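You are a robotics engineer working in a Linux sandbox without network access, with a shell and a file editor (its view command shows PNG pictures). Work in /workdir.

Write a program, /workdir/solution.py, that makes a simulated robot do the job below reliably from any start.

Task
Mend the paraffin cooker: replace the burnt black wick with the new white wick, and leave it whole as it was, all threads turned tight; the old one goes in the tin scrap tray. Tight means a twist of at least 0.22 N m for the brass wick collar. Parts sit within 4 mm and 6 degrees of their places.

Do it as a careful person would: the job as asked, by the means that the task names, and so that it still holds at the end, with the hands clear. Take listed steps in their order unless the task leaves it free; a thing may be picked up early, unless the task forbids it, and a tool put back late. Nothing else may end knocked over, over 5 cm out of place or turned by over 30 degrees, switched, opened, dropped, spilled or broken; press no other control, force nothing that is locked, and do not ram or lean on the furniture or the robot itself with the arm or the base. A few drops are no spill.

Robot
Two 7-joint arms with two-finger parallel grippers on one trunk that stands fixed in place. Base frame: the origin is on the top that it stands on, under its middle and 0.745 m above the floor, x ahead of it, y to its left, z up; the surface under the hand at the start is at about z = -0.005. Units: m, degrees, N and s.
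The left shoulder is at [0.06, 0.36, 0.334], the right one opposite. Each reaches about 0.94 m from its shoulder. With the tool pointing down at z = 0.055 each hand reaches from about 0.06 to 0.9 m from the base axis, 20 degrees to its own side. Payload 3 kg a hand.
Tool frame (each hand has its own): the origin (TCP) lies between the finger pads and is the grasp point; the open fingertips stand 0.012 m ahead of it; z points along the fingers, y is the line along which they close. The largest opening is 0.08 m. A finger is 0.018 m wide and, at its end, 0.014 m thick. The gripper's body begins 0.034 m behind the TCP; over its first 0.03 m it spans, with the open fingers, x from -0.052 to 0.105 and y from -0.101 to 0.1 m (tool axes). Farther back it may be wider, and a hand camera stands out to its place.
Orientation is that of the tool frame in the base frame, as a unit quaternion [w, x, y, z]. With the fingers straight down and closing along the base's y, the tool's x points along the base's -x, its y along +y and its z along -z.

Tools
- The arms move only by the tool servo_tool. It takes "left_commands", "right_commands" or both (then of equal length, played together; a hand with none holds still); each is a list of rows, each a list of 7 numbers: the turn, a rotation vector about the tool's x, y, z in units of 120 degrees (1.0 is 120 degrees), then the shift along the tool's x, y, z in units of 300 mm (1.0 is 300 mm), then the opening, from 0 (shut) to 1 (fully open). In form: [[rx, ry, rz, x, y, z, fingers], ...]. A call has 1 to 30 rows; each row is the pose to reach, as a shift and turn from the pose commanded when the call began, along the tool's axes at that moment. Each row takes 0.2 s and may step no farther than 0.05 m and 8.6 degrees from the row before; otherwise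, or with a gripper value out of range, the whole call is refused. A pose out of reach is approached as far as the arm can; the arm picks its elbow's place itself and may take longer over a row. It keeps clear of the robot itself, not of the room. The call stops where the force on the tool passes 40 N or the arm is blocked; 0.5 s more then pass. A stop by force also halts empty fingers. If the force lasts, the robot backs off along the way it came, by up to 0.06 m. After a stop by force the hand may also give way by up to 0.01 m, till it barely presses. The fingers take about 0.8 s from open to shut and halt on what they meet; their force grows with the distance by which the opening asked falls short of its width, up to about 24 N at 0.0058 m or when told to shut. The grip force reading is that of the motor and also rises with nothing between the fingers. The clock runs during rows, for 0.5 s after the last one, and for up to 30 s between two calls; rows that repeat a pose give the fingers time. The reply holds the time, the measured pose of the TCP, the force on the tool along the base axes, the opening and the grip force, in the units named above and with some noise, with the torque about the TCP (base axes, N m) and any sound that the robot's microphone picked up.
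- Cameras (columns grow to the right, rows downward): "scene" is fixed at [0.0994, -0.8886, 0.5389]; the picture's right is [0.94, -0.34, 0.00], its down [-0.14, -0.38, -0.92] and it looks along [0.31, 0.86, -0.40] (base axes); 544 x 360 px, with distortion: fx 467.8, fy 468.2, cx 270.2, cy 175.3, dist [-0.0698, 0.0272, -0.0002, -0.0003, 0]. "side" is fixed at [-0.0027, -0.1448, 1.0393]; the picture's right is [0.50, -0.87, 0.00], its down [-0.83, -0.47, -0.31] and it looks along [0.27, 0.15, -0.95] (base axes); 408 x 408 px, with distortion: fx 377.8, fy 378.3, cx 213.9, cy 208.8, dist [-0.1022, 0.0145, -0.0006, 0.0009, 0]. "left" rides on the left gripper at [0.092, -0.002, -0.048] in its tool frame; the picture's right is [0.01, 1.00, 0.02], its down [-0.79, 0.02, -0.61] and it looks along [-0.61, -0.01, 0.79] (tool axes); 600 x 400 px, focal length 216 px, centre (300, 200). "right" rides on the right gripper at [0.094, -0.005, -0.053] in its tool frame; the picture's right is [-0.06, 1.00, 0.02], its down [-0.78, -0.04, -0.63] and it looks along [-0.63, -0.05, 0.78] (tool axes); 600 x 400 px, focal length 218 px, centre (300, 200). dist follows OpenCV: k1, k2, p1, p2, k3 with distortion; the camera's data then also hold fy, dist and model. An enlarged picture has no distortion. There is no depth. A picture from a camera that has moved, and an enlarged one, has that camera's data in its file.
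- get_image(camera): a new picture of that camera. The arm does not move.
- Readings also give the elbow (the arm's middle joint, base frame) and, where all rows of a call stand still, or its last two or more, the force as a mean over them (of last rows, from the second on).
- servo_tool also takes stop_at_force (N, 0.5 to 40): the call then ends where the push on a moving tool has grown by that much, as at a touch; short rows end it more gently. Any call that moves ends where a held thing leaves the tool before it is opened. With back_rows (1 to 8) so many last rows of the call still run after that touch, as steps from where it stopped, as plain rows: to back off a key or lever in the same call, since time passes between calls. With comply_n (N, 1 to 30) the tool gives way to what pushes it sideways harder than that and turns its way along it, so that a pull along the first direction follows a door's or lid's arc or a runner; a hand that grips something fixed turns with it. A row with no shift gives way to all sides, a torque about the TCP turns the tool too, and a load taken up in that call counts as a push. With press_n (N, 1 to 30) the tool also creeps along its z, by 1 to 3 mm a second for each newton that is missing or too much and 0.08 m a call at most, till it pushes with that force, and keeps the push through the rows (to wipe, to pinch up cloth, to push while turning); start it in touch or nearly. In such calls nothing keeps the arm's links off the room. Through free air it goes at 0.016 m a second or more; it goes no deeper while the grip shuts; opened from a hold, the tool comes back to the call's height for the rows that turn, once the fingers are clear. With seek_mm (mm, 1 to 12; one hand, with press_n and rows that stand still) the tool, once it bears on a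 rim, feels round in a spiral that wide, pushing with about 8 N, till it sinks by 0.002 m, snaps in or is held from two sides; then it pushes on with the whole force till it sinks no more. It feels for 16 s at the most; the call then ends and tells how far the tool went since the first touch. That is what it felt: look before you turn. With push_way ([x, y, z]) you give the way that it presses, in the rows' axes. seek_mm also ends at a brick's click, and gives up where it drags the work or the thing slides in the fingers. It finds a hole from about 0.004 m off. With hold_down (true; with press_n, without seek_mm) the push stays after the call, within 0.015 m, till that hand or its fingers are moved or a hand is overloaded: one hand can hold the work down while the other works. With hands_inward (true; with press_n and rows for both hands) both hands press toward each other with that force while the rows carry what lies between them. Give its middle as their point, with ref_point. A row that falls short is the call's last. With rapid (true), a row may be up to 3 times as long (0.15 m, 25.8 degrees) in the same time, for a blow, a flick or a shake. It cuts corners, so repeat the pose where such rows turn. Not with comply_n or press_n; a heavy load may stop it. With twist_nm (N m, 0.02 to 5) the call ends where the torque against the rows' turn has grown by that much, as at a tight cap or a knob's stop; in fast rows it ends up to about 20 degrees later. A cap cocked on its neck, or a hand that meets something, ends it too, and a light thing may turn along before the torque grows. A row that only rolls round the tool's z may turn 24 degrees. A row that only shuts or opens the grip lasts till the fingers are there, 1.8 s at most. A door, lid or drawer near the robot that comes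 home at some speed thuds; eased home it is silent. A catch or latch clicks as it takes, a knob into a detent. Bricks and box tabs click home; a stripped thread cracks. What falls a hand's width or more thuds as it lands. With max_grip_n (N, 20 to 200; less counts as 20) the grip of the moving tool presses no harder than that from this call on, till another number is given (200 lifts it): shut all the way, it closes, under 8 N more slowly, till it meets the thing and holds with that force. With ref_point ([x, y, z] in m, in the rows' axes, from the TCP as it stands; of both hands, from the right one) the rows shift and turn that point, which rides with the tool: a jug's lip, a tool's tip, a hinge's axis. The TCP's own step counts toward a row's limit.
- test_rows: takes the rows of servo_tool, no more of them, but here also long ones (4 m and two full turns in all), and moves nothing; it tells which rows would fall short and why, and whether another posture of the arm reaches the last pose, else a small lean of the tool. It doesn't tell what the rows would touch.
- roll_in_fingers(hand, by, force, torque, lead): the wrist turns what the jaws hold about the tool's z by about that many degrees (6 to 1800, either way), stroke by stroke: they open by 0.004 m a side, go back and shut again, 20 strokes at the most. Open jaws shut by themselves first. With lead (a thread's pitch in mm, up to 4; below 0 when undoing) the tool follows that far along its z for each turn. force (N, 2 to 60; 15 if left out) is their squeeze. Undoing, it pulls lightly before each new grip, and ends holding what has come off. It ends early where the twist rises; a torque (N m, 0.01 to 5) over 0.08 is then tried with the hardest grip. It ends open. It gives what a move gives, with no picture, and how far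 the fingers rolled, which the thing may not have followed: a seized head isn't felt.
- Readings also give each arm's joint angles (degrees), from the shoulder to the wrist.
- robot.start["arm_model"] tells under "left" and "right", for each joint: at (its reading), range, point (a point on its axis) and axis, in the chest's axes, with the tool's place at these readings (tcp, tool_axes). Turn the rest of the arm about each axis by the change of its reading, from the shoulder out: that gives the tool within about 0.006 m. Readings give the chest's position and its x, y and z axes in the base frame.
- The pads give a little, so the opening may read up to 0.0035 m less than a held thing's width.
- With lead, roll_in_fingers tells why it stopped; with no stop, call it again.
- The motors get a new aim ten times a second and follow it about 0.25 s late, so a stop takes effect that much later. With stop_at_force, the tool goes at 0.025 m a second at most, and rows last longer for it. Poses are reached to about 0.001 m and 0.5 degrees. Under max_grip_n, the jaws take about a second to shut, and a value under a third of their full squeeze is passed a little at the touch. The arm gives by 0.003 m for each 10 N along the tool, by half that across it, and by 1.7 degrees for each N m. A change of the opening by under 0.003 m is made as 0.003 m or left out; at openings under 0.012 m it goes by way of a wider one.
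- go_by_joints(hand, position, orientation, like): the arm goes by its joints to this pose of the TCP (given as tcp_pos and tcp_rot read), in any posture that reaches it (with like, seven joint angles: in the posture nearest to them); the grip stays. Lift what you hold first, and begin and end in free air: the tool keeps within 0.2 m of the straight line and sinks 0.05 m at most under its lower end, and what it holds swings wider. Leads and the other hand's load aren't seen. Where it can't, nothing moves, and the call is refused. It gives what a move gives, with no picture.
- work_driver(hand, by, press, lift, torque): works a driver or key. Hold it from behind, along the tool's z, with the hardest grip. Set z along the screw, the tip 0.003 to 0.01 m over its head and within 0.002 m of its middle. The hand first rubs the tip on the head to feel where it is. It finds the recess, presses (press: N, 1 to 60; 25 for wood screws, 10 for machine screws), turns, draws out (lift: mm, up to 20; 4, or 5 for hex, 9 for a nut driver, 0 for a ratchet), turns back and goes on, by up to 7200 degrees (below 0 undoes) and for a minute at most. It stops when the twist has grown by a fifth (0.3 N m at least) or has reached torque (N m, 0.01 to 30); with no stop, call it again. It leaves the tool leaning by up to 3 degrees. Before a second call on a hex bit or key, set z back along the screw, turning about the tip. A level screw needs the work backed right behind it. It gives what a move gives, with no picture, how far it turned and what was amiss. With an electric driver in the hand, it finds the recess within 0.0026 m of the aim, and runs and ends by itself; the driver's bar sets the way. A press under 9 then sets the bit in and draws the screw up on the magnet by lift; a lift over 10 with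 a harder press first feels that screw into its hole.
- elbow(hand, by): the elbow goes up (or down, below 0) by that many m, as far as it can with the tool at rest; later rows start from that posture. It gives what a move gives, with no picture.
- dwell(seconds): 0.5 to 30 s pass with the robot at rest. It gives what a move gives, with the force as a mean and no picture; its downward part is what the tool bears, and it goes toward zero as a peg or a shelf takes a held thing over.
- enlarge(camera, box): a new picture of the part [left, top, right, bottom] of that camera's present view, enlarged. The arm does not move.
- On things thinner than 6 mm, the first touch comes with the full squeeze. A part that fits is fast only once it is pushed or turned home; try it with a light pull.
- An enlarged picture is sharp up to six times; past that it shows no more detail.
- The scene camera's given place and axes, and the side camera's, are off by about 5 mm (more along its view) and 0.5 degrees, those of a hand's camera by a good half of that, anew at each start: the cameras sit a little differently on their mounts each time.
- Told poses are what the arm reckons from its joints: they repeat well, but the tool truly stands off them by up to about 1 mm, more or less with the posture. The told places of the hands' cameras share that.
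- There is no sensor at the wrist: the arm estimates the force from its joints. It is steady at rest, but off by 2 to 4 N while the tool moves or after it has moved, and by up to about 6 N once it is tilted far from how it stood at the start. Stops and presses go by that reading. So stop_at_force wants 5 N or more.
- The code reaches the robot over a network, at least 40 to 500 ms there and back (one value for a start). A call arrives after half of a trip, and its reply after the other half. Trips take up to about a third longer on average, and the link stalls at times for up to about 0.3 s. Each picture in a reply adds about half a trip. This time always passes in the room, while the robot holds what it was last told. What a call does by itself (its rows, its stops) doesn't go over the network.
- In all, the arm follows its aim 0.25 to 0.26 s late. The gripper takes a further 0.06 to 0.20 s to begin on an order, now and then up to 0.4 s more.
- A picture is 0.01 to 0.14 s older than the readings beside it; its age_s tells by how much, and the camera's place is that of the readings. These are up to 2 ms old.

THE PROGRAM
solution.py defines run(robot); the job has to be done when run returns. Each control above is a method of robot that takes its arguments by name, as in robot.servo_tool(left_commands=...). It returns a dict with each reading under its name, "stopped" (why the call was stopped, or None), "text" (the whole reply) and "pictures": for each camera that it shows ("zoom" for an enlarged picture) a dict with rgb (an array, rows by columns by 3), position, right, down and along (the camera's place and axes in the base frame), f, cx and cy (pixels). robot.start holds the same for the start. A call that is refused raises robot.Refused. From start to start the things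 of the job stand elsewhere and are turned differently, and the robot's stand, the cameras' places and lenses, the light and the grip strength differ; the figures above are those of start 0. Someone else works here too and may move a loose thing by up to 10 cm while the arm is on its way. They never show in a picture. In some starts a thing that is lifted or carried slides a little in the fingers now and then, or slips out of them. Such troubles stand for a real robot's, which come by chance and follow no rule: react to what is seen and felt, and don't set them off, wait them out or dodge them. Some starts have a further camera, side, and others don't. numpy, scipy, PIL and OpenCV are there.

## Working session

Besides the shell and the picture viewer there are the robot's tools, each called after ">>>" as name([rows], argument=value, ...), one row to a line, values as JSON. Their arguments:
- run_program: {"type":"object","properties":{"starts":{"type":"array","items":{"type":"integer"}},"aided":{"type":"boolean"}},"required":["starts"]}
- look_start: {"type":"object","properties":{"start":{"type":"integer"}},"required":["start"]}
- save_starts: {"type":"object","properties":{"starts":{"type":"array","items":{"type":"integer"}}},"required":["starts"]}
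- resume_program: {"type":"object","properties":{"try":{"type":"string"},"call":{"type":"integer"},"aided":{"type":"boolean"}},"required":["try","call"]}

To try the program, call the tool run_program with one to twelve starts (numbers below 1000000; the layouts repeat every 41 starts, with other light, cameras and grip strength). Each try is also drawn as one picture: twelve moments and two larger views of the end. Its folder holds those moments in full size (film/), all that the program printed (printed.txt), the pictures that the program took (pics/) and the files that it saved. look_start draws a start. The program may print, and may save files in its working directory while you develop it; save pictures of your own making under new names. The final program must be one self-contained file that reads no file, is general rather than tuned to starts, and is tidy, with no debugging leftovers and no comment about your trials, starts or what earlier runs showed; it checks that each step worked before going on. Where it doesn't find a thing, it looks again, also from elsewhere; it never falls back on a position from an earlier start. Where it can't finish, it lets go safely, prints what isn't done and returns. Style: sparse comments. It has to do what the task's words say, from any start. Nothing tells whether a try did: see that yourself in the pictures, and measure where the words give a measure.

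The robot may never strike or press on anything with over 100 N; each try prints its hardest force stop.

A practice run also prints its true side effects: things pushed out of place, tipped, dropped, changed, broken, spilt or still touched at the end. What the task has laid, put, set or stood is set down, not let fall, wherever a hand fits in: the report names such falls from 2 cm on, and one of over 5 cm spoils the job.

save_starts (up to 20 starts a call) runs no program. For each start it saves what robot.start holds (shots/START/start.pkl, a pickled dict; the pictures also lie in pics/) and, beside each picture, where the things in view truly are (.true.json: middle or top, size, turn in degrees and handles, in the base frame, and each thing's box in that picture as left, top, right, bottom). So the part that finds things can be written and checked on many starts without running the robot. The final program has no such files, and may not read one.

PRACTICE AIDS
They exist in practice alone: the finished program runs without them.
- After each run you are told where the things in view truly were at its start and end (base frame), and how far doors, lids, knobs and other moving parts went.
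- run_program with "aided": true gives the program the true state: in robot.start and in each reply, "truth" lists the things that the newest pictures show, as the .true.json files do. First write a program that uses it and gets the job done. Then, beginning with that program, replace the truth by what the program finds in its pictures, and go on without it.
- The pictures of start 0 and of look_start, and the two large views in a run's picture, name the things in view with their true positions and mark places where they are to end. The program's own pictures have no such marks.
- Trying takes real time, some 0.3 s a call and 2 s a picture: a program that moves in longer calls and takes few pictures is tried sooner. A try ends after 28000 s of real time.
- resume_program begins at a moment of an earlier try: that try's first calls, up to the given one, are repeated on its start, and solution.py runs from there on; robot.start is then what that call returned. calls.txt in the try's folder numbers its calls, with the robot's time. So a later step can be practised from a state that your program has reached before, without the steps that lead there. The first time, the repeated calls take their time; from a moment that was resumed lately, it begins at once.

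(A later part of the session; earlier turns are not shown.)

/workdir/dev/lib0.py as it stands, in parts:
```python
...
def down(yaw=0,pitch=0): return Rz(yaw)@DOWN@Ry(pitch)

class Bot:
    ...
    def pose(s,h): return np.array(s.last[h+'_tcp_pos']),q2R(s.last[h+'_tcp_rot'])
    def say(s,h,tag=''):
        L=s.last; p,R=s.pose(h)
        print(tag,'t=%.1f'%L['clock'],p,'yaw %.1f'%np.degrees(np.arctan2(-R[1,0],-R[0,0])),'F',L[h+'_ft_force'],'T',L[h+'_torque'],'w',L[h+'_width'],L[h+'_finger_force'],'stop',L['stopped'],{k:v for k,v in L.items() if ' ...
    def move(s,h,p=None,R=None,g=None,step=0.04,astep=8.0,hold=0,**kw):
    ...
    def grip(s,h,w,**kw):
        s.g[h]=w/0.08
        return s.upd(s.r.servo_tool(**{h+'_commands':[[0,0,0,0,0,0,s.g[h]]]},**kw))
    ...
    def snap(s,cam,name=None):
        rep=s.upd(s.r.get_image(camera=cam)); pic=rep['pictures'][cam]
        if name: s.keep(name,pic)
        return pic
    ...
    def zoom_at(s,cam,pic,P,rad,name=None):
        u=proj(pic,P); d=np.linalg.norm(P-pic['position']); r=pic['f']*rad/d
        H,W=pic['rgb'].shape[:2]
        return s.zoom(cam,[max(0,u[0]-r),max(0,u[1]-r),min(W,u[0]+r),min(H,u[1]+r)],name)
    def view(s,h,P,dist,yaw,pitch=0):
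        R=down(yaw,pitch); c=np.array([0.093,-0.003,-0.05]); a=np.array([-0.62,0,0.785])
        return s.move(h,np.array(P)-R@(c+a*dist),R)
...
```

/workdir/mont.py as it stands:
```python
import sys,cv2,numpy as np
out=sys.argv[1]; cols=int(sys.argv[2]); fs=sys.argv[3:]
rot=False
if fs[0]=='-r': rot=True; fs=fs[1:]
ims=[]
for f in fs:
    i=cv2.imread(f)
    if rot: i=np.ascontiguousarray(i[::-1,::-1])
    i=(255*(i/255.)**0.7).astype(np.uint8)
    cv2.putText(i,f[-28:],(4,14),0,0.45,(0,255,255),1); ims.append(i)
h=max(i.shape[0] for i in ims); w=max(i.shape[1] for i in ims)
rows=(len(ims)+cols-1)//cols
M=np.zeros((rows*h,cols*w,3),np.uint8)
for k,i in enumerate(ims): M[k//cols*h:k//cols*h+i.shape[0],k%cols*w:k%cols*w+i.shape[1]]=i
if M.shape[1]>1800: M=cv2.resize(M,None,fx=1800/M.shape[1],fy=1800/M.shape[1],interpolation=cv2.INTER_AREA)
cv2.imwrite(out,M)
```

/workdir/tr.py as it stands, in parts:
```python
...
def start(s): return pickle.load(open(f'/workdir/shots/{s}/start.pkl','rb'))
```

View /workdir/v/a.png

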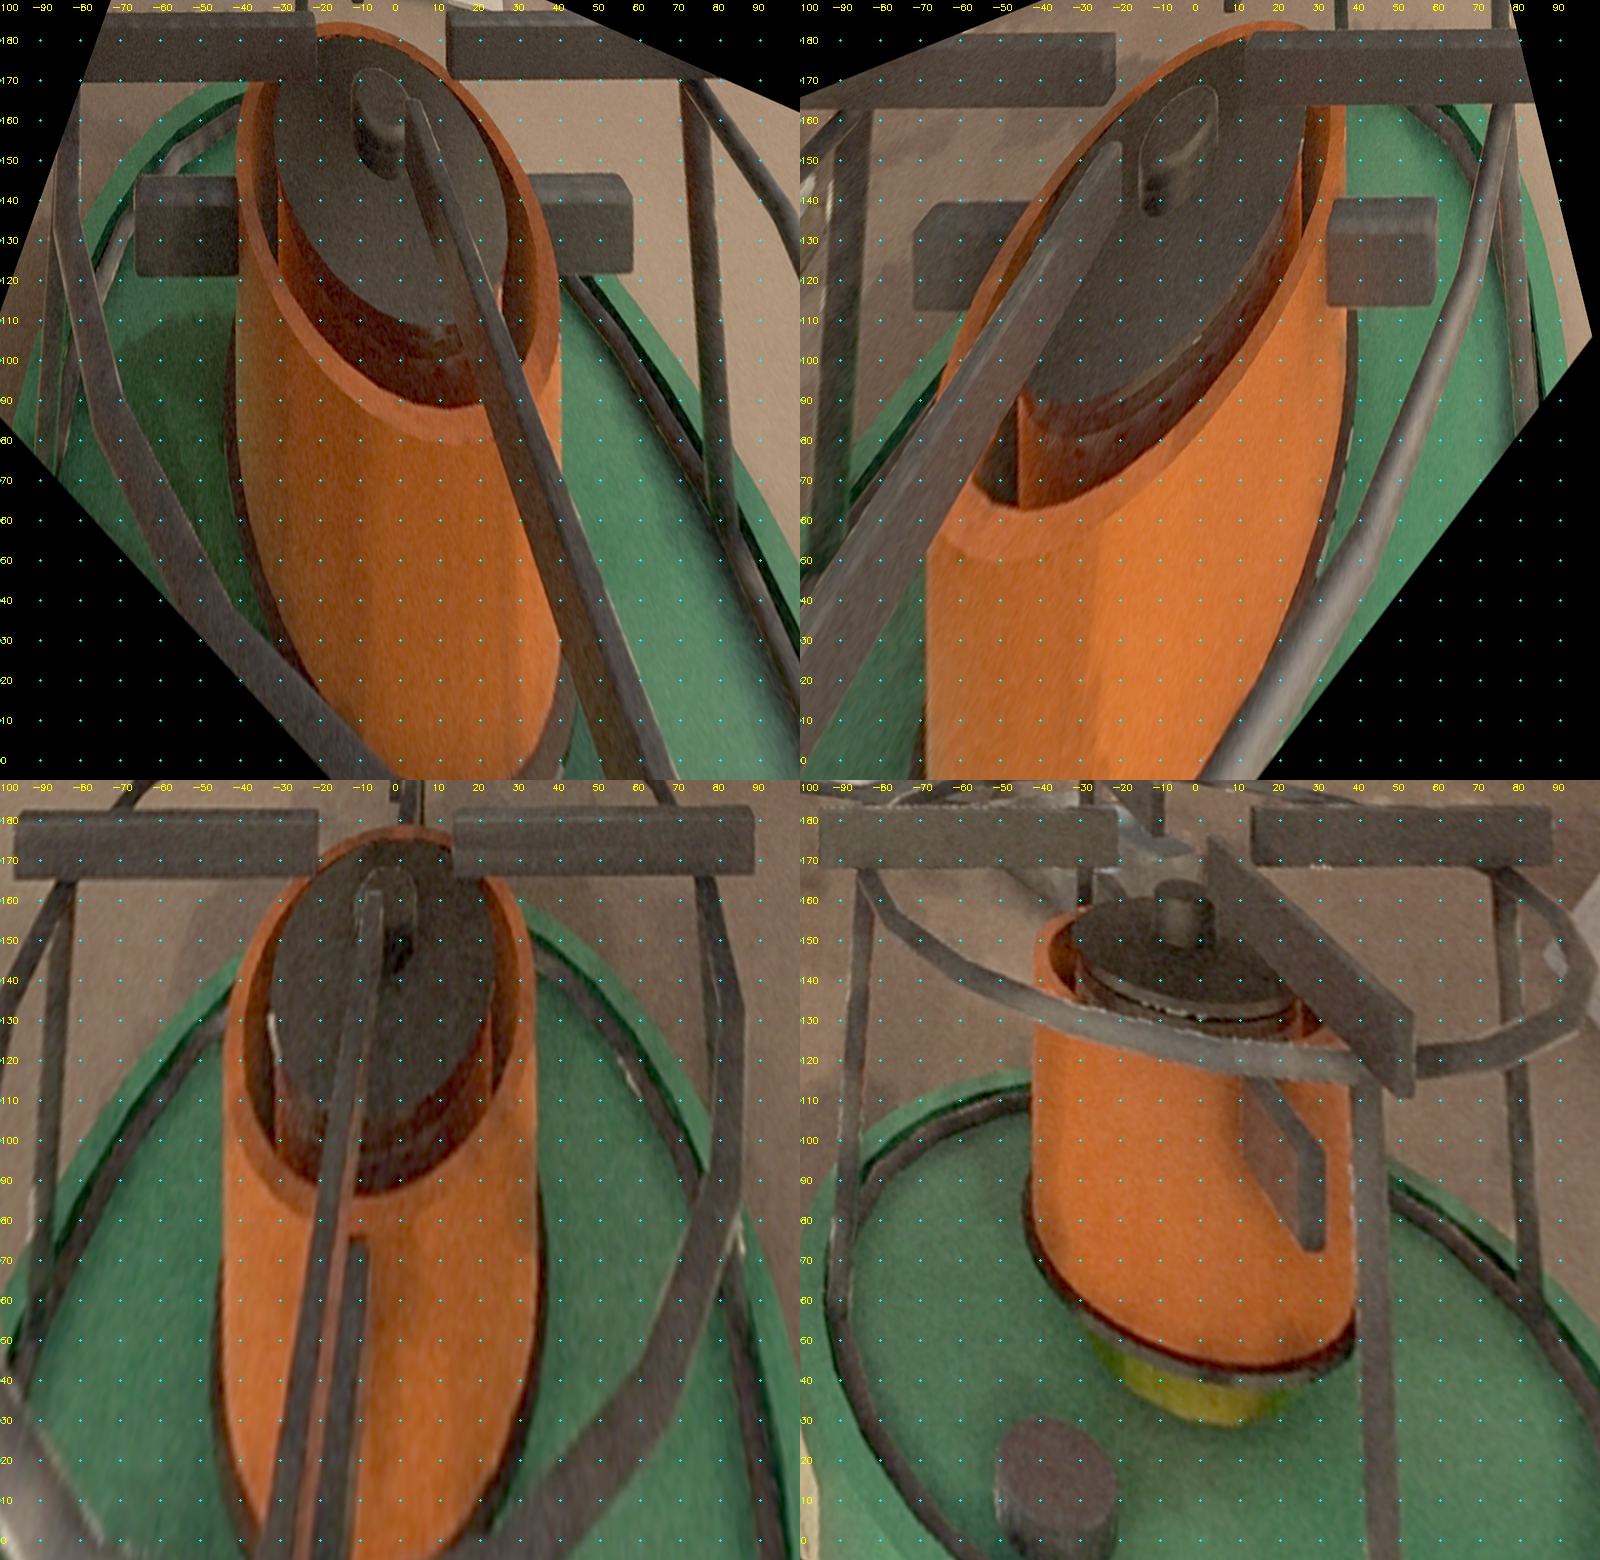

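```bash
cd /workdir && cat >> dev/lib0.py <<'E'
def shot(b,h,P,rad,name):
    s=b.r.start; pic=s['pictures'].get(h)
    if not hasattr(b,'mount'): b.mount={}
    if h not in b.mount:
        pic=b.snap(h); p,R=b.pose(h)
        b.mount[h]=(R.T@(pic['position']-p),{k:R.T@pic[k] for k in('right','down','along')},pic)
    c,ax,pic=b.mount[h]; p,R=b.pose(h)
    q=dict(pic,position=p+R@c,**{k:R@v for k,v in ax.items()})
    return b.zoom_at(h,q,np.array(P,float),rad,name)
def extra(rep):
    return [l for l in rep['text'].split('\n') if not l.startswith(('left_','right_','chest','clock','truth'))]
E
cat > dev/e3.py <<'E'
def run(robot):
    b=Bot(robot); h='right'
    t=b.T['green paraffin cooker tank']; C=np.array(t['centre'][:2]); s=t['size'][0]/0.2; z0=t['foot_top_z'][0]; yaw=t['yaw']
    Z=lambda mm:z0+mm*s/1000
    u=lambda a:np.array([np.cos(np.radians(a)),np.sin(np.radians(a))])
    b.move('left',[0.35,0.3,0.35])
    def views(name,xy,z,rad,dist,zsafe,lst=((0,38),(0,0),(90,-25),(170,0))):
        for i,(yw,pt) in enumerate(lst):
            b.view(h,[*xy,z],dist*(1.25 if pt<0 else 1),yw,pt); shot(b,h,[*xy,z],rad,'%s_%d'%(name,i))
        b.move(h,[*xy,zsafe],down(20))
    def carry(name,r,gy,zg,zb,w,lift,to,toyaw,rad):
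        G=C-u(gy)*r*s
        b.move(h,[*G,Z(zg)+0.06],down(gy),g=w/0.08,hold=1)
        shot(b,h,[*C,Z(zg)-0.01],rad,name+'_pre')
        b.move(h,[*G,Z(zg)],down(gy),step=0.01,stop_at_force=8); b.say(h,name+' at')
        rep=b.grip(h,0); b.say(h,name+' grip'); print(extra(rep))
        shot(b,h,[*C,Z(zg)-0.01],rad,name+'_g0')
        rep=b.move(h,[*G,Z(zg)+lift],down(gy),step=0.01,stop_at_force=30,hold=3); b.say(h,name+' lift'); print(extra(rep))
        shot(b,h,[*C,Z(zg)+lift-0.01],rad,name+'_g1'); b.snap(h,name+'_g1full')
        for cam in('scene',):
            b.zoom_at(cam,robot.start['pictures'][cam],np.array([*C,Z(zg)+lift-0.03]),rad,name+'_'+cam)
        G=np.array(to)-u(toyaw)*r*s
        rep=b.move(h,[*G,max(0.18,Z(zg)+lift)],down(toyaw),step=0.03); b.say(h,name+' carried'); print(extra(rep))
        b.move(h,[*G,Z(zg-zb)+0.012],down(toyaw))
        rep=b.move(h,[*G,Z(zg-zb)-0.003],down(toyaw),step=0.002,stop_at_force=6); b.say(h,name+' down'); print(extra(rep),Z(zg-zb))
        b.grip(h,w)
        b.move(h,[*G,Z(zg-zb)+0.08],down(toyaw))
        b.move(h,[*G,0.2],down(toyaw),g=1)
        print([ (k,v.get('centre'),v['yaw'],v.get('tilt')) for k,v in b.T.items() if name in k])
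    wrap=lambda a,m,c=20:(a-c+m/2)%m-m/2+c
    b.move(h,[*C,0.3],down(0))
    views('all',C,Z(100),0.12,0.27,0.28)
    carry('stand',0.03,wrap(yaw,90),177,48.2,0.03,0.14,(0.64,-0.6),0,0.12)
    views('standP',(0.64,-0.6),Z(70),0.12,0.25,0.28,((0,0),(-60,20)))
    views('l1',C,Z(120),0.07,0.2,0.25)
    carry('spreader',0,20,162,137,0.04,0.04,(0.40,-0.42),0,0.04)
    views('spreaderP',(0.40,-0.42),Z(10),0.04,0.17,0.25,((0,10),(90,-25)))
    views('l2',C,Z(120),0.07,0.19,0.25)
    carry('casing',0.053,wrap(yaw,180),130,74.8,0.03,0.085,(0.42,-0.62),0,0.07)
    views('casingP',(0.42,-0.62),Z(35),0.07,0.2,0.25,((0,10),(60,0)))
    views('l3',C,Z(105),0.06,0.2,0.25)
    carry('outer',0,20,128,71.9,0.08,0.09,(0.30,-0.62),-45,0.06)
    views('outerP',(0.30,-0.62),Z(35),0.06,0.2,0.25,((-45,38),(30,0)))
    views('l4',C,Z(105),0.06,0.2,0.25)
    print(b.T)
    inner=[v for k,v in b.T.items() if 'inner' in k][0]
    carry('inner',0,20,128,(inner['foot_top_z'][0]-z0)/s*1000,0.06,0.04,(0.22,-0.66),-60,0.06)
    views('innerP',(0.22,-0.66),Z(35),0.06,0.2,0.25,((-60,38),(30,0)))
    views('l5',C,Z(65),0.045,0.17,0.2)
    print(b.T)
    b.move(h,[*C,Z(120)],down(20),g=1)
    b.move(h,[*C,Z(66)],down(20),step=0.01,stop_at_force=8); b.say(h,'collar at')
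    shot(b,h,[*C,Z(60)],0.05,'collar_g0')
E
cat dev/lib0.py dev/e3.py > solution.py
```

```text
(no output)
```

>>> run_program(starts=[15], aided=true)

```text
start 15: the program ran to its end; ended at 239 s after 160 calls; force stops 0; side effects: the hand isn't clear of wick collar; picture: runs/005_start15/film.png
truly, at the start (base frame, m): green paraffin cooker tank middle [0.396, -0.217, 0.04], turned -131.0 degrees; new white wick middle [0.332, -0.001, 0.011], turned -94.0 degrees; flanged outer sleeve middle [0.396, -0.217, 0.101], turned -131.0 degrees; orange burner casing middle [0.396, -0.217, 0.102], turned -131.0 degrees; flame spreader middle [0.396, -0.217, 0.142], turned -131.0 degrees; black pot stand middle [0.396, -0.217, 0.109], turned -131.0 degrees; brass wick collar middle [0.396, -0.217, 0.056], turned -131.0 degrees; tin scrap tray top [0.329, 0.154, 0.0], turned -68.0 degrees; paraffin cooker leaflet middle [0.654, -0.105, 0.123], turned -91.0 degrees; tin scrap tray middle [0.329, 0.154, 0.008], turned -68.0 degrees
truly, at the end (base frame, m): green paraffin cooker tank middle [0.396, -0.217, 0.04], turned -131.0 degrees; new white wick middle [0.332, -0.001, 0.011], turned -94.0 degrees; narrow inner sleeve middle [0.221, -0.66, 0.027], turned 147.0 degrees; flanged outer sleeve middle [0.303, -0.622, 0.03], turned 158.0 degrees; orange burner casing middle [0.422, -0.621, 0.028], turned 180.0 degrees; flame spreader middle [0.4, -0.42, 0.008], turned -151.0 degrees; black pot stand middle [0.604, -0.564, 0.06], turned 162.0 degrees; brass wick collar middle [0.396, -0.217, 0.056], turned -131.0 degrees; burnt black wick middle [0.396, -0.217, 0.067], turned -131.0 degrees; tin scrap tray top [0.329, 0.154, 0.0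], turned -68.0 degrees; paraffin cooker leaflet middle [0.654, -0.105, 0.123], turned -91.0 degrees; tin scrap tray middle [0.329, 0.154, 0.008], turned -68.0 degrees
 row 8 (right hand): the force on the tool changed by as much as was asked; the commanded pose now lies on the row's line, as far along as the tool got {}
["right joints allow a turn about the tool's z of: [170.0, -150.0]", "stopped in row 8 (right hand): the force on the tool changed by as much as was asked; the commanded pose now lies on the row's line, as far along as the tool got"] 0.043440000000000006
[('narrow inner sleeve', [0.221, -0.66, 0.027], 147.0, 0)]
{'green paraffin cooker tank': {'name': 'green paraffin cooker tank', 'centre': [0.396, -0.217, 0.04], 'size': [0.196, 0.196, 0.088], 'yaw': -131.0, 'tilt': 0, 'foot_top_z': [-0.004, 0.083]}, 'new white wick': {'name': 'new white wick', 'centre': [0.332, -0.001, 0.011], 'size': [0.046, 0.046, 0.03], 'yaw': -94.0, 'tilt': 0, 'foot_top_z': [-0.004, 0.026]}, 'flanged outer sleeve': {'name': 'flanged outer sleeve', 'centre': [0.303, -0.622, 0.03], 'size': [0.08, 0.08, 0.069], 'yaw': 158.0, 'tilt': 0, 'foot_top_z': [-0.004, 0.065]}, 'orange burner casing': {'name': 'orange burner casing', 'centre': [0.422, -0.621, 0.028], 'size': [0.126, 0.074, 0.065], 'yaw': 180.0, 'tilt': 0, 'foot_top_z': [-0.004, 0.061]}, 'flame spreader': {'name': 'flame spreader', 'centre': [0.4, -0.42, 0.008], 'size': [0.054, 0.054, 0.024], 'yaw': -151.0, 'tilt': 0, 'foot_top_z': [-0.004, 0.02]}, 'black pot stand': {'name': 'black pot stand', 'centre': [0.604, -0.564, 0.06], 'size': [0.183, 0.183, 0.132], 'yaw': 162.0, 'tilt': 0, 'foot_top_z': [-0.005, 0.126]}, 'brass wick collar': {'name': 'brass wick collar', 'centre': [0.396, -0.217, 0.056], 'size': [0.054, 0.054, 0.02], 'yaw':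 -131.0, 'tilt': 0, 'foot_top_z': [0.047, 0.066]}, 'tin scrap tray': {'name': 'tin scrap tray', 'centre': [0.329, 0.154, 0.008], 'size': [0.12, 0.095, 0.025], 'yaw': -68.0, 'tilt': 0, 'foot_top_z': [-0.004, 0.021]}, 'paraffin cooker leaflet': {'name': 'paraffin cooker leaflet', 'centre': [0.654, -0.105, 0.123], 'size': [0.402, 0.184, 0.254], 'yaw': -91.0, 'tilt': 0, 'foot_top_z': [-0.004, 0.25]}, 'narrow inner sleeve': {'name': 'narrow inner sleeve', 'centre': [0.221, -0.66, 0.027], 'size': [0.035, 0.035, 0.063], 'yaw': 147.0, 'tilt': 0, 'foot_top_z': [-0.004, 0.059]}, 'burnt black wick': {'name': 'burnt black wick', 'centre': [0.396, -0.217, 0.067], 'size': [0.046, 0.046, 0.03], 'yaw': -131.0, 'tilt': 0, 'foot_top_z': [0.052, 0.082]}}
collar at t=239.3 [ 0.3959 -0.2168  0.0607] yaw 20.2 F [0.1, 0.0, 0.0] T [-0.1, -0.05, 0.15] w 0.0798 0.1 stop None {}
```

```bash
cd /workdir; cat $(ls -d runs/* | tail -1)/printed.txt | cut -c1-260 | head -150
```

```text
stand at t=23.7 [ 0.3768 -0.2396  0.1697] yaw 49.2 F [1.0, 0.0, 0.8] T [-0.2, 0.09, 0.0] w 0.0297 0.1 stop None {}
stand grip t=24.9 [ 0.3766 -0.2396  0.1695] yaw 49.0 F [1.3, 0.0, 0.8] T [-0.13, 0.17, 0.08] w 0.0035 34.9 stop None {}
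["right joints allow a turn about the tool's z of: [190.0, -220.0]"]
stand lift t=31.7 [ 0.3767 -0.2385  0.3095] yaw 49.0 F [0.4, 0.1, -6.2] T [-0.14, 0.21, -0.05] w 0.0035 35.6 stop None {}
["right joints allow a turn about the tool's z of: [190.0, -230.0]"]
stand carried t=35.7 [ 0.6111 -0.6008  0.3069] yaw 0.0 F [0.0, 1.9, -2.7] T [-0.18, 0.11, -0.05] w 0.0035 35.2 stop None {}
["right joints allow a turn about the tool's z of: [150.0, -180.0]"]
stand down t=40.0 [ 0.6108 -0.6003  0.1203] yaw 0.0 F [-0.4, 0.9, 2.8] T [-0.13, -0.04, 0.03] w 0.0 27.3 stop None {}
["right joints allow a turn about the tool's z of: [180.0, -220.0]"] 0.122224
[('black pot stand', [0.604, -0.564, 0.06], 162.0, 0)]
spreader at t=69.1 [ 0.3962 -0.2176  0.1544] yaw 20.0 F [1.0, 2.1, 0.6] T [-0.22, 0.08, 0.01] w 0.0399 0.0 stop None {}
spreader grip t=70.3 [ 0.3964 -0.2173  0.1554] yaw 20.0 F [0.8, 2.6, 2.0] T [-0.38, 0.06, 0.07] w 0.0136 35.2 stop None {}
["right joints allow a turn about the tool's z of: [120.0, -250.0]"]
spreader lift t=73.1 [ 0.3959 -0.2167  0.1933] yaw 20.0 F [0.5, 0.7, -2.7] T [-0.11, -0.01, -0.07] w 0.0136 35.3 stop None {}
["right joints allow a turn about the tool's z of: [120.0, -250.0]"]
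spreader carried t=75.6 [ 0.4001 -0.4206  0.1941] yaw -0.0 F [-1.4, 1.6, -1.5] T [-0.08, -0.16, 0.0] w 0.0136 35.3 stop None {}
["right joints allow a turn about the tool's z of: [170.0, -240.0]"]
spreader down t=79.3 [ 0.3996 -0.4204  0.0211] yaw 0.1 F [-0.4, 1.5, -0.1] T [-0.22, -0.12, 0.11] w 0.0136 34.8 stop stopped in row 8 (right hand): the force on the tool changed by as much as was asked; the commanded pose now lies on the row's line, as far alo
["right joints allow a turn about the tool's z of: [180.0, -250.0]", "stopped in row 8 (right hand): the force on the tool changed by as much as was asked; the commanded pose now lies on the row's line, as far along as the tool got"] 0.0205
[('flame spreader', [0.4, -0.42, 0.008], -151.0, 0)]
casing at t=112.0 [ 0.3613 -0.2569  0.1227] yaw 49.2 F [0.5, 0.6, -0.3] T [0.02, 0.05, 0.16] w 0.0304 0.2 stop None {}
casing grip t=113.2 [ 0.3614 -0.2569  0.1228] yaw 49.2 F [0.6, 0.3, -0.2] T [0.03, 0.05, 0.16] w 0.0053 35.0 stop None {}
["right joints allow a turn about the tool's z of: [190.0, -220.0]"]
casing lift t=117.8 [ 0.3621 -0.2559  0.2088] yaw 49.2 F [-0.6, 0.0, -0.4] T [0.01, -0.15, -0.07] w 0.0056 35.0 stop None {}
["right joints allow a turn about the tool's z of: [190.0, -220.0]"]
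casing carried t=121.6 [ 0.3672 -0.6204  0.2067] yaw -0.2 F [-2.0, 2.2, -0.6] T [-0.22, -0.14, 0.06] w 0.0056 35.2 stop None {}
["right joints allow a turn about the tool's z of: [160.0, -210.0]"]
casing down t=125.3 [ 0.3681 -0.6205  0.0495] yaw -0.2 F [-0.6, 1.6, 1.0] T [-0.2, -0.02, 0.09] w 0.0056 35.1 stop stopped in row 8 (right hand): the force on the tool changed by as much as was asked; the commanded pose now lies on the row's line, as far along
["right joints allow a turn about the tool's z of: [210.0, -220.0]", "stopped in row 8 (right hand): the force on the tool changed by as much as was asked; the commanded pose now lies on the row's line, as far along as the tool got"] 0.050096
[('orange burner casing', [0.422, -0.621, 0.028], 180.0, 0)]
outer at t=153.6 [ 0.3956 -0.2173  0.1215] yaw 20.0 F [-0.8, 0.9, 0.5] T [-0.18, -0.11, 0.05] w 0.0801 0.1 stop None {}
outer grip t=155.4 [ 0.3956 -0.2175  0.1217] yaw 20.0 F [-0.6, 0.9, 0.6] T [-0.07, -0.07, -0.02] w 0.0486 34.9 stop None {}
["right joints allow a turn about the tool's z of: [110.0, -210.0]"]
outer lift t=160.3 [ 0.3963 -0.2169  0.2115] yaw 20.0 F [-0.9, 1.2, 0.3] T [-0.07, -0.05, -0.03] w 0.0473 34.9 stop None {}
["right joints allow a turn about the tool's z of: [160.0, -260.0]"]
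outer carried t=164.0 [ 0.298  -0.6195  0.2122] yaw -45.2 F [0.7, 2.4, -0.3] T [-0.3, 0.14, -0.07] w 0.0473 34.8 stop None {}
["right joints allow a turn about the tool's z of: [160.0, -250.0]"]
outer down t=167.7 [ 0.3007 -0.62    0.0515] yaw -44.7 F [0.1, 1.5, -0.6] T [-0.16, 0.03, -0.02] w 0.0473 35.5 stop stopped in row 8 (right hand): the force on the tool changed by as much as was asked; the commanded pose now lies on the row's line, as far alon
["right joints allow a turn about the tool's z of: [170.0, -260.0]", "stopped in row 8 (right hand): the force on the tool changed by as much as was asked; the commanded pose now lies on the row's line, as far along as the tool got"] 0.050977999999999996
[('flanged outer sleeve', [0.303, -0.622, 0.03], 158.0, 0)]
{'green paraffin cooker tank': {'name': 'green paraffin cooker tank', 'centre': [0.396, -0.217, 0.04], 'size': [0.196, 0.196, 0.088], 'yaw': -131.0, 'tilt': 0, 'foot_top_z': [-0.004, 0.083]}, 'new white wick': {'name': 'new white wick', 'centre': [0.332, -0.00
inner at t=195.8 [ 0.3961 -0.2169  0.1215] yaw 20.5 F [0.2, -0.8, 2.3] T [0.03, -0.05, 0.0] w 0.0598 0.1 stop None {}
inner grip t=197.6 [ 0.3961 -0.2169  0.1216] yaw 20.5 F [0.3, -0.6, 2.4] T [0.03, -0.01, 0.0] w 0.0339 35.2 stop None {}
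["right joints allow a turn about the tool's z of: [110.0, -210.0]"]
inner lift t=200.5 [ 0.3957 -0.217   0.1611] yaw 20.1 F [0.0, -0.2, -1.1] T [-0.03, 0.1, -0.05] w 0.0339 34.8 stop None {}
["right joints allow a turn about the tool's z of: [120.0, -250.0]"]
inner carried t=205.9 [ 0.217  -0.6587  0.1809] yaw -60.4 F [1.7, 1.5, 1.7] T [-0.12, 0.35, 0.07] w 0.0339 35.4 stop None {}
["right joints allow a turn about the tool's z of: [170.0, -250.0]"]
inner down t=209.6 [ 0.2198 -0.6602  0.0431] yaw -60.3 F [-0.3, 1.2, 0.9] T [-0.09, -0.03, 0.08] w 0.0339 35.2 stop stopped in row 8 (right hand): the force on the tool changed by as much as was asked; the commanded pose now lies on the row's line, as far alon
["right joints allow a turn about the tool's z of: [170.0, -150.0]", "stopped in row 8 (right hand): the force on the tool changed by as much as was asked; the commanded pose now lies on the row's line, as far along as the tool got"] 0.043440000000000006
[('narrow inner sleeve', [0.221, -0.66, 0.027], 147.0, 0)]
{'green paraffin cooker tank': {'name': 'green paraffin cooker tank', 'centre': [0.396, -0.217, 0.04], 'size': [0.196, 0.196, 0.088], 'yaw': -131.0, 'tilt': 0, 'foot_top_z': [-0.004, 0.083]}, 'new white wick': {'name': 'new white wick', 'centre': [0.332, -0.00
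collar at t=239.3 [ 0.3959 -0.2168  0.0607] yaw 20.2 F [0.1, 0.0, 0.0] T [-0.1, -0.05, 0.15] w 0.0798 0.1 stop None {}
```

```bash
cd /workdir/runs/005_start15 && python3 ../../mont.py ../../v/a.png 4 -r {stand,spreader,casing,outer,inner}_{pre,g0,g1,scene}.png;  python3 ../../mont.py ../../v/b.png 4 -r l[2345]_?.png
```

```text
(no output)
```

View /workdir/v/a.png

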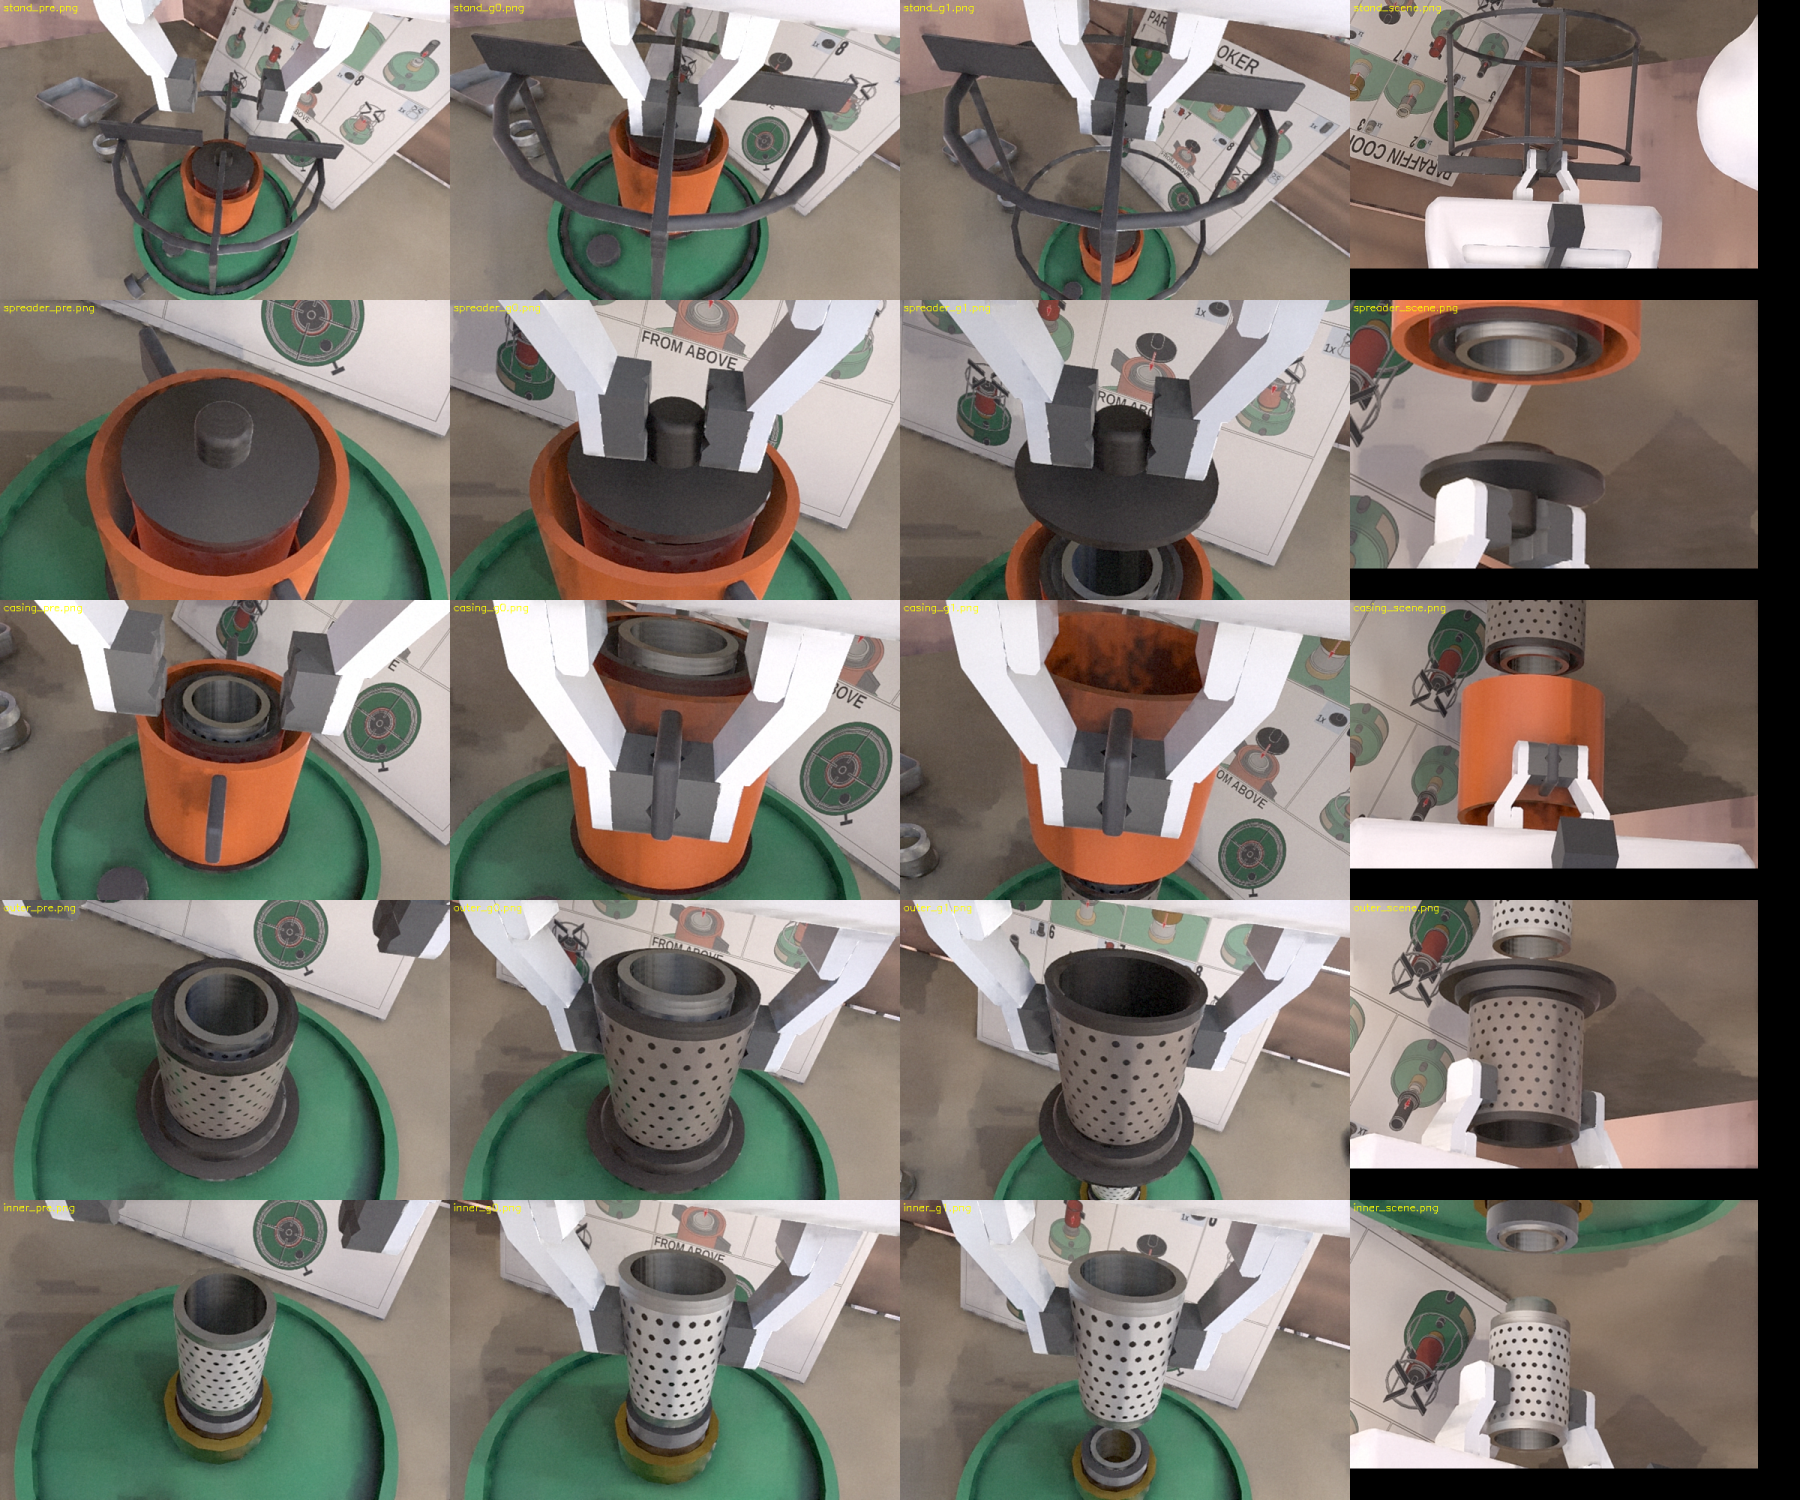

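View /workdir/v/b.png

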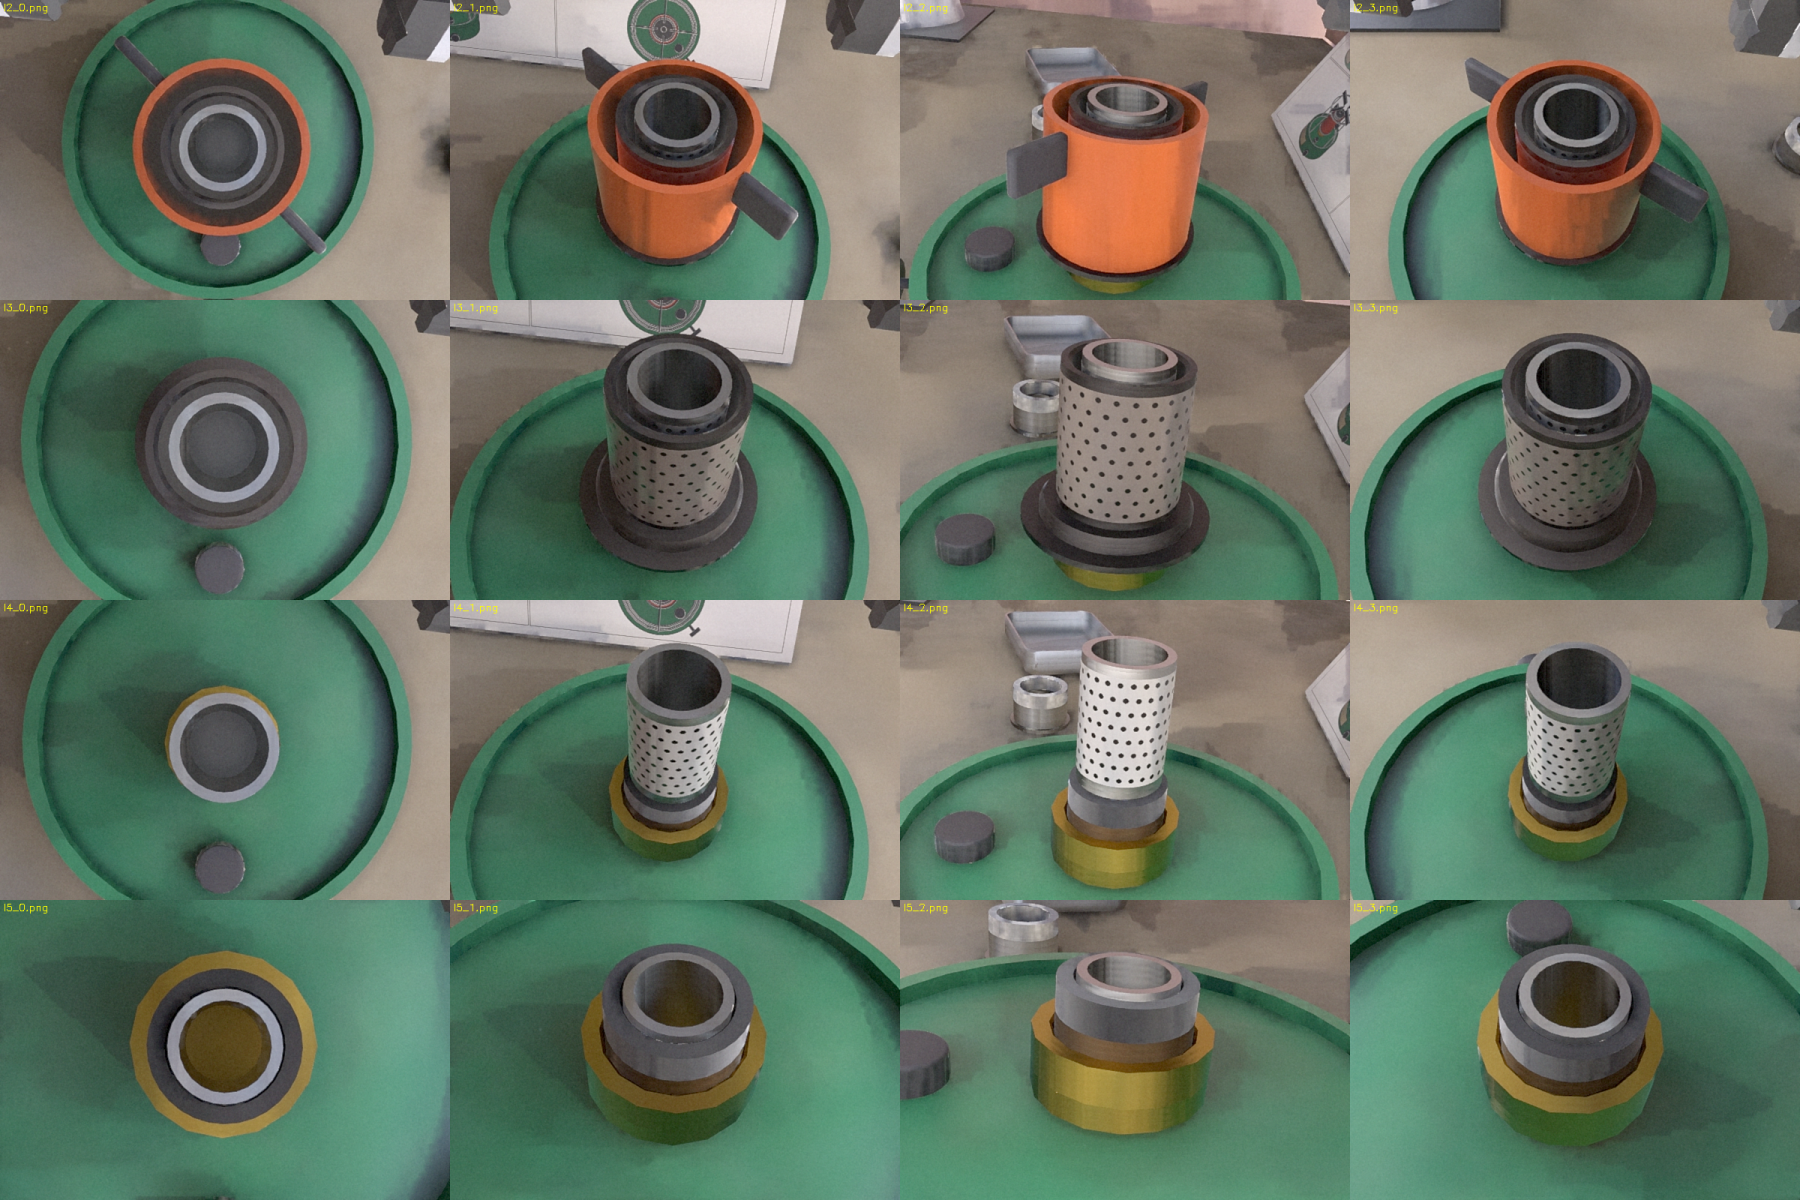

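```bash
cd /workdir && sed -n 18,30p runs/005_start15/calls.txt; cat > dev/e4.py <<'E'
def run(robot):
    b=Bot(robot); h='right'
    p,R=b.pose(h); b.say(h)
    shot(b,h,p+[0.03,0,-0.01],0.12,'s0')
    rep=b.move(h,[p[0],p[1],0.134]); b.say(h); print(extra(rep))
    b.snap(h,'s1'); print(b.T['black pot stand'])
E
cat dev/lib0.py dev/e4.py > solution.py
```

```text
18 31.7 s servo_tool
19 31.8 s enlarge
20 31.9 s get_image
21 32.0 s enlarge
22 35.7 s servo_tool
23 37.4 s servo_tool
24 40.0 s servo_tool
25 41.2 s servo_tool
26 42.3 s servo_tool
27 43.7 s servo_tool
28 44.5 s servo_tool
29 44.6 s enlarge
30 46.8 s servo_tool
```

>>> resume_program(try="005_start15", call=22, aided=true)

```text
start 15: the program ran to its end; ended at 38 s after 4 calls; force stops 0; side effects: wick stand is still touched; picture: runs/006_start15/film.png
truly, at the start (base frame, m): green paraffin cooker tank middle [0.396, -0.217, 0.04], turned -131.0 degrees; new white wick middle [0.332, -0.001, 0.011], turned -94.0 degrees; flanged outer sleeve middle [0.396, -0.217, 0.101], turned -131.0 degrees; orange burner casing middle [0.396, -0.217, 0.102], turned -131.0 degrees; flame spreader middle [0.396, -0.217, 0.142], turned -131.0 degrees; black pot stand middle [0.396, -0.217, 0.109], turned -131.0 degrees; brass wick collar middle [0.396, -0.217, 0.056], turned -131.0 degrees; tin scrap tray top [0.329, 0.154, 0.0], turned -68.0 degrees; paraffin cooker leaflet middle [0.654, -0.105, 0.123], turned -91.0 degrees; tin scrap tray middle [0.329, 0.154, 0.008], turned -68.0 degrees
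truly, at the end (base frame, m): green paraffin cooker tank middle [0.396, -0.217, 0.04], turned -131.0 degrees; new white wick middle [0.332, -0.001, 0.011], turned -94.0 degrees; flanged outer sleeve middle [0.396, -0.217, 0.101], turned -131.0 degrees; orange burner casing middle [0.396, -0.217, 0.102], turned -131.0 degrees; flame spreader middle [0.396, -0.217, 0.142], turned -131.0 degrees; black pot stand middle [0.642, -0.564, 0.06], turned -148.0 degrees; brass wick collar middle [0.396, -0.217, 0.056], turned -131.0 degrees; tin scrap tray top [0.329, 0.154, 0.0], turned -68.0 degrees; tin scrap tray middle [0.329, 0.154, 0.008], turned -68.0 degrees
 t=35.7 [ 0.6111 -0.601   0.3068] yaw 0.0 F [0.0, 1.9, -2.7] T [-0.18, 0.11, -0.05] w 0.0035 35.3 stop None {}
 t=37.6 [ 0.6106 -0.6012  0.1381] yaw -0.0 F [-0.8, 0.2, 0.0] T [-0.06, -0.16, 0.07] w 0.0 26.9 stop stopped in row 5 (right hand): the held thing left the tool; the commanded pose is now the measured one {'heard': 'thud'}
["right joints allow a turn about the tool's z of: [180.0, -220.0]", 'heard: thud', 'stopped in row 5 (right hand): the held thing left the tool; the commanded pose is now the measured one']
{'name': 'black pot stand', 'centre': [0.642, -0.564, 0.06], 'size': [0.183, 0.183, 0.132], 'yaw': -148.0, 'tilt': 0, 'foot_top_z': [-0.005, 0.126]}
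```

```bash
cd /workdir && cat > dev/e4.py <<'E'
def run(robot):
    b=Bot(robot); h='right'
    p,R=b.pose(h); b.say(h)
    for i,z in enumerate((0.27,0.23,0.19,0.16,0.134)):
        rep=b.move(h,[p[0],p[1],z],step=0.01); b.say(h); print(extra(rep))
        shot(b,h,b.pose(h)[0]+[0.03,0,-0.01],0.12,'s%d'%i); print(b.T['black pot stand'])
E
cat dev/lib0.py dev/e4.py > solution.py
```

```text
(no output)
```

>>> resume_program(try="005_start15", call=22, aided=true)

```text
start 15: the program ran to its end; ended at 43 s after 11 calls; force stops 0; side effects: wick stand is still touched; picture: runs/007_start15/film.png
truly, at the start (base frame, m): green paraffin cooker tank middle [0.396, -0.217, 0.04], turned -131.0 degrees; new white wick middle [0.332, -0.001, 0.011], turned -94.0 degrees; flanged outer sleeve middle [0.396, -0.217, 0.101], turned -131.0 degrees; orange burner casing middle [0.396, -0.217, 0.102], turned -131.0 degrees; flame spreader middle [0.396, -0.217, 0.142], turned -131.0 degrees; black pot stand middle [0.396, -0.217, 0.109], turned -131.0 degrees; brass wick collar middle [0.396, -0.217, 0.056], turned -131.0 degrees; tin scrap tray top [0.329, 0.154, 0.0], turned -68.0 degrees; paraffin cooker leaflet middle [0.654, -0.105, 0.123], turned -91.0 degrees; tin scrap tray middle [0.329, 0.154, 0.008], turned -68.0 degrees
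truly, at the end (base frame, m): green paraffin cooker tank middle [0.396, -0.217, 0.04], turned -131.0 degrees; new white wick middle [0.332, -0.001, 0.011], turned -94.0 degrees; flanged outer sleeve middle [0.396, -0.217, 0.101], turned -131.0 degrees; orange burner casing middle [0.396, -0.217, 0.102], turned -131.0 degrees; flame spreader middle [0.396, -0.217, 0.142], turned -131.0 degrees; black pot stand middle [0.641, -0.6, 0.073], turned -180.0 degrees; brass wick collar middle [0.396, -0.217, 0.056], turned -131.0 degrees; tin scrap tray top [0.329, 0.154, 0.0], turned -68.0 degrees; tin scrap tray middle [0.329, 0.154, 0.008], turned -68.0 degrees
 t=35.7 [ 0.6111 -0.601   0.3068] yaw 0.0 F [0.0, 1.9, -2.7] T [-0.18, 0.11, -0.05] w 0.0035 35.3 stop None {}
 t=37.0 [ 0.6105 -0.6008  0.27  ] yaw 0.0 F [0.7, 2.2, -1.4] T [-0.32, 0.13, 0.08] w 0.0035 34.7 stop None {}
["right joints allow a turn about the tool's z of: [150.0, -180.0]"]
{'name': 'black pot stand', 'centre': [0.64, -0.6, 0.21], 'size': [0.183, 0.183, 0.132], 'yaw': 180.0, 'tilt': 0, 'foot_top_z': [0.143, 0.277]}
 t=38.8 [ 0.6112 -0.6012  0.2304] yaw 0.1 F [0.2, 0.3, -0.9] T [-0.15, 0.13, 0.05] w 0.0035 34.5 stop None {}
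["right joints allow a turn about the tool's z of: [180.0, -180.0]"]
{'name': 'black pot stand', 'centre': [0.641, -0.601, 0.17], 'size': [0.183, 0.183, 0.132], 'yaw': -180.0, 'tilt': 0, 'foot_top_z': [0.103, 0.237]}
 t=40.5 [ 0.6107 -0.6008  0.1894] yaw 0.1 F [-1.1, 0.5, -1.4] T [0.15, 0.0, 0.06] w 0.0035 34.7 stop None {}
["right joints allow a turn about the tool's z of: [180.0, -190.0]"]
{'name': 'black pot stand', 'centre': [0.641, -0.6, 0.129], 'size': [0.183, 0.183, 0.132], 'yaw': -180.0, 'tilt': 0, 'foot_top_z': [0.062, 0.196]}
 t=41.8 [ 0.6118 -0.6008  0.1601] yaw 0.1 F [0.7, 1.6, -1.9] T [-0.14, 0.15, 0.06] w 0.0035 34.8 stop None {}
["right joints allow a turn about the tool's z of: [180.0, -190.0]"]
{'name': 'black pot stand', 'centre': [0.642, -0.601, 0.1], 'size': [0.183, 0.183, 0.132], 'yaw': -180.0, 'tilt': 0, 'foot_top_z': [0.033, 0.166]}
 t=43.1 [ 0.6105 -0.6006  0.1337] yaw 0.0 F [-0.4, 2.6, -1.5] T [-0.22, -0.05, 0.02] w 0.0035 35.6 stop None {}
["right joints allow a turn about the tool's z of: [180.0, -220.0]"]
{'name': 'black pot stand', 'centre': [0.641, -0.6, 0.073], 'size': [0.183, 0.183, 0.132], 'yaw': 180.0, 'tilt': 0, 'foot_top_z': [0.007, 0.14]}
```

```bash
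cd /workdir/runs && python3 ../mont.py ../v/a.png 3 -r 006*/s?.png 007*/s?.png 005*/standP*.png
```

```text
(no output)
```

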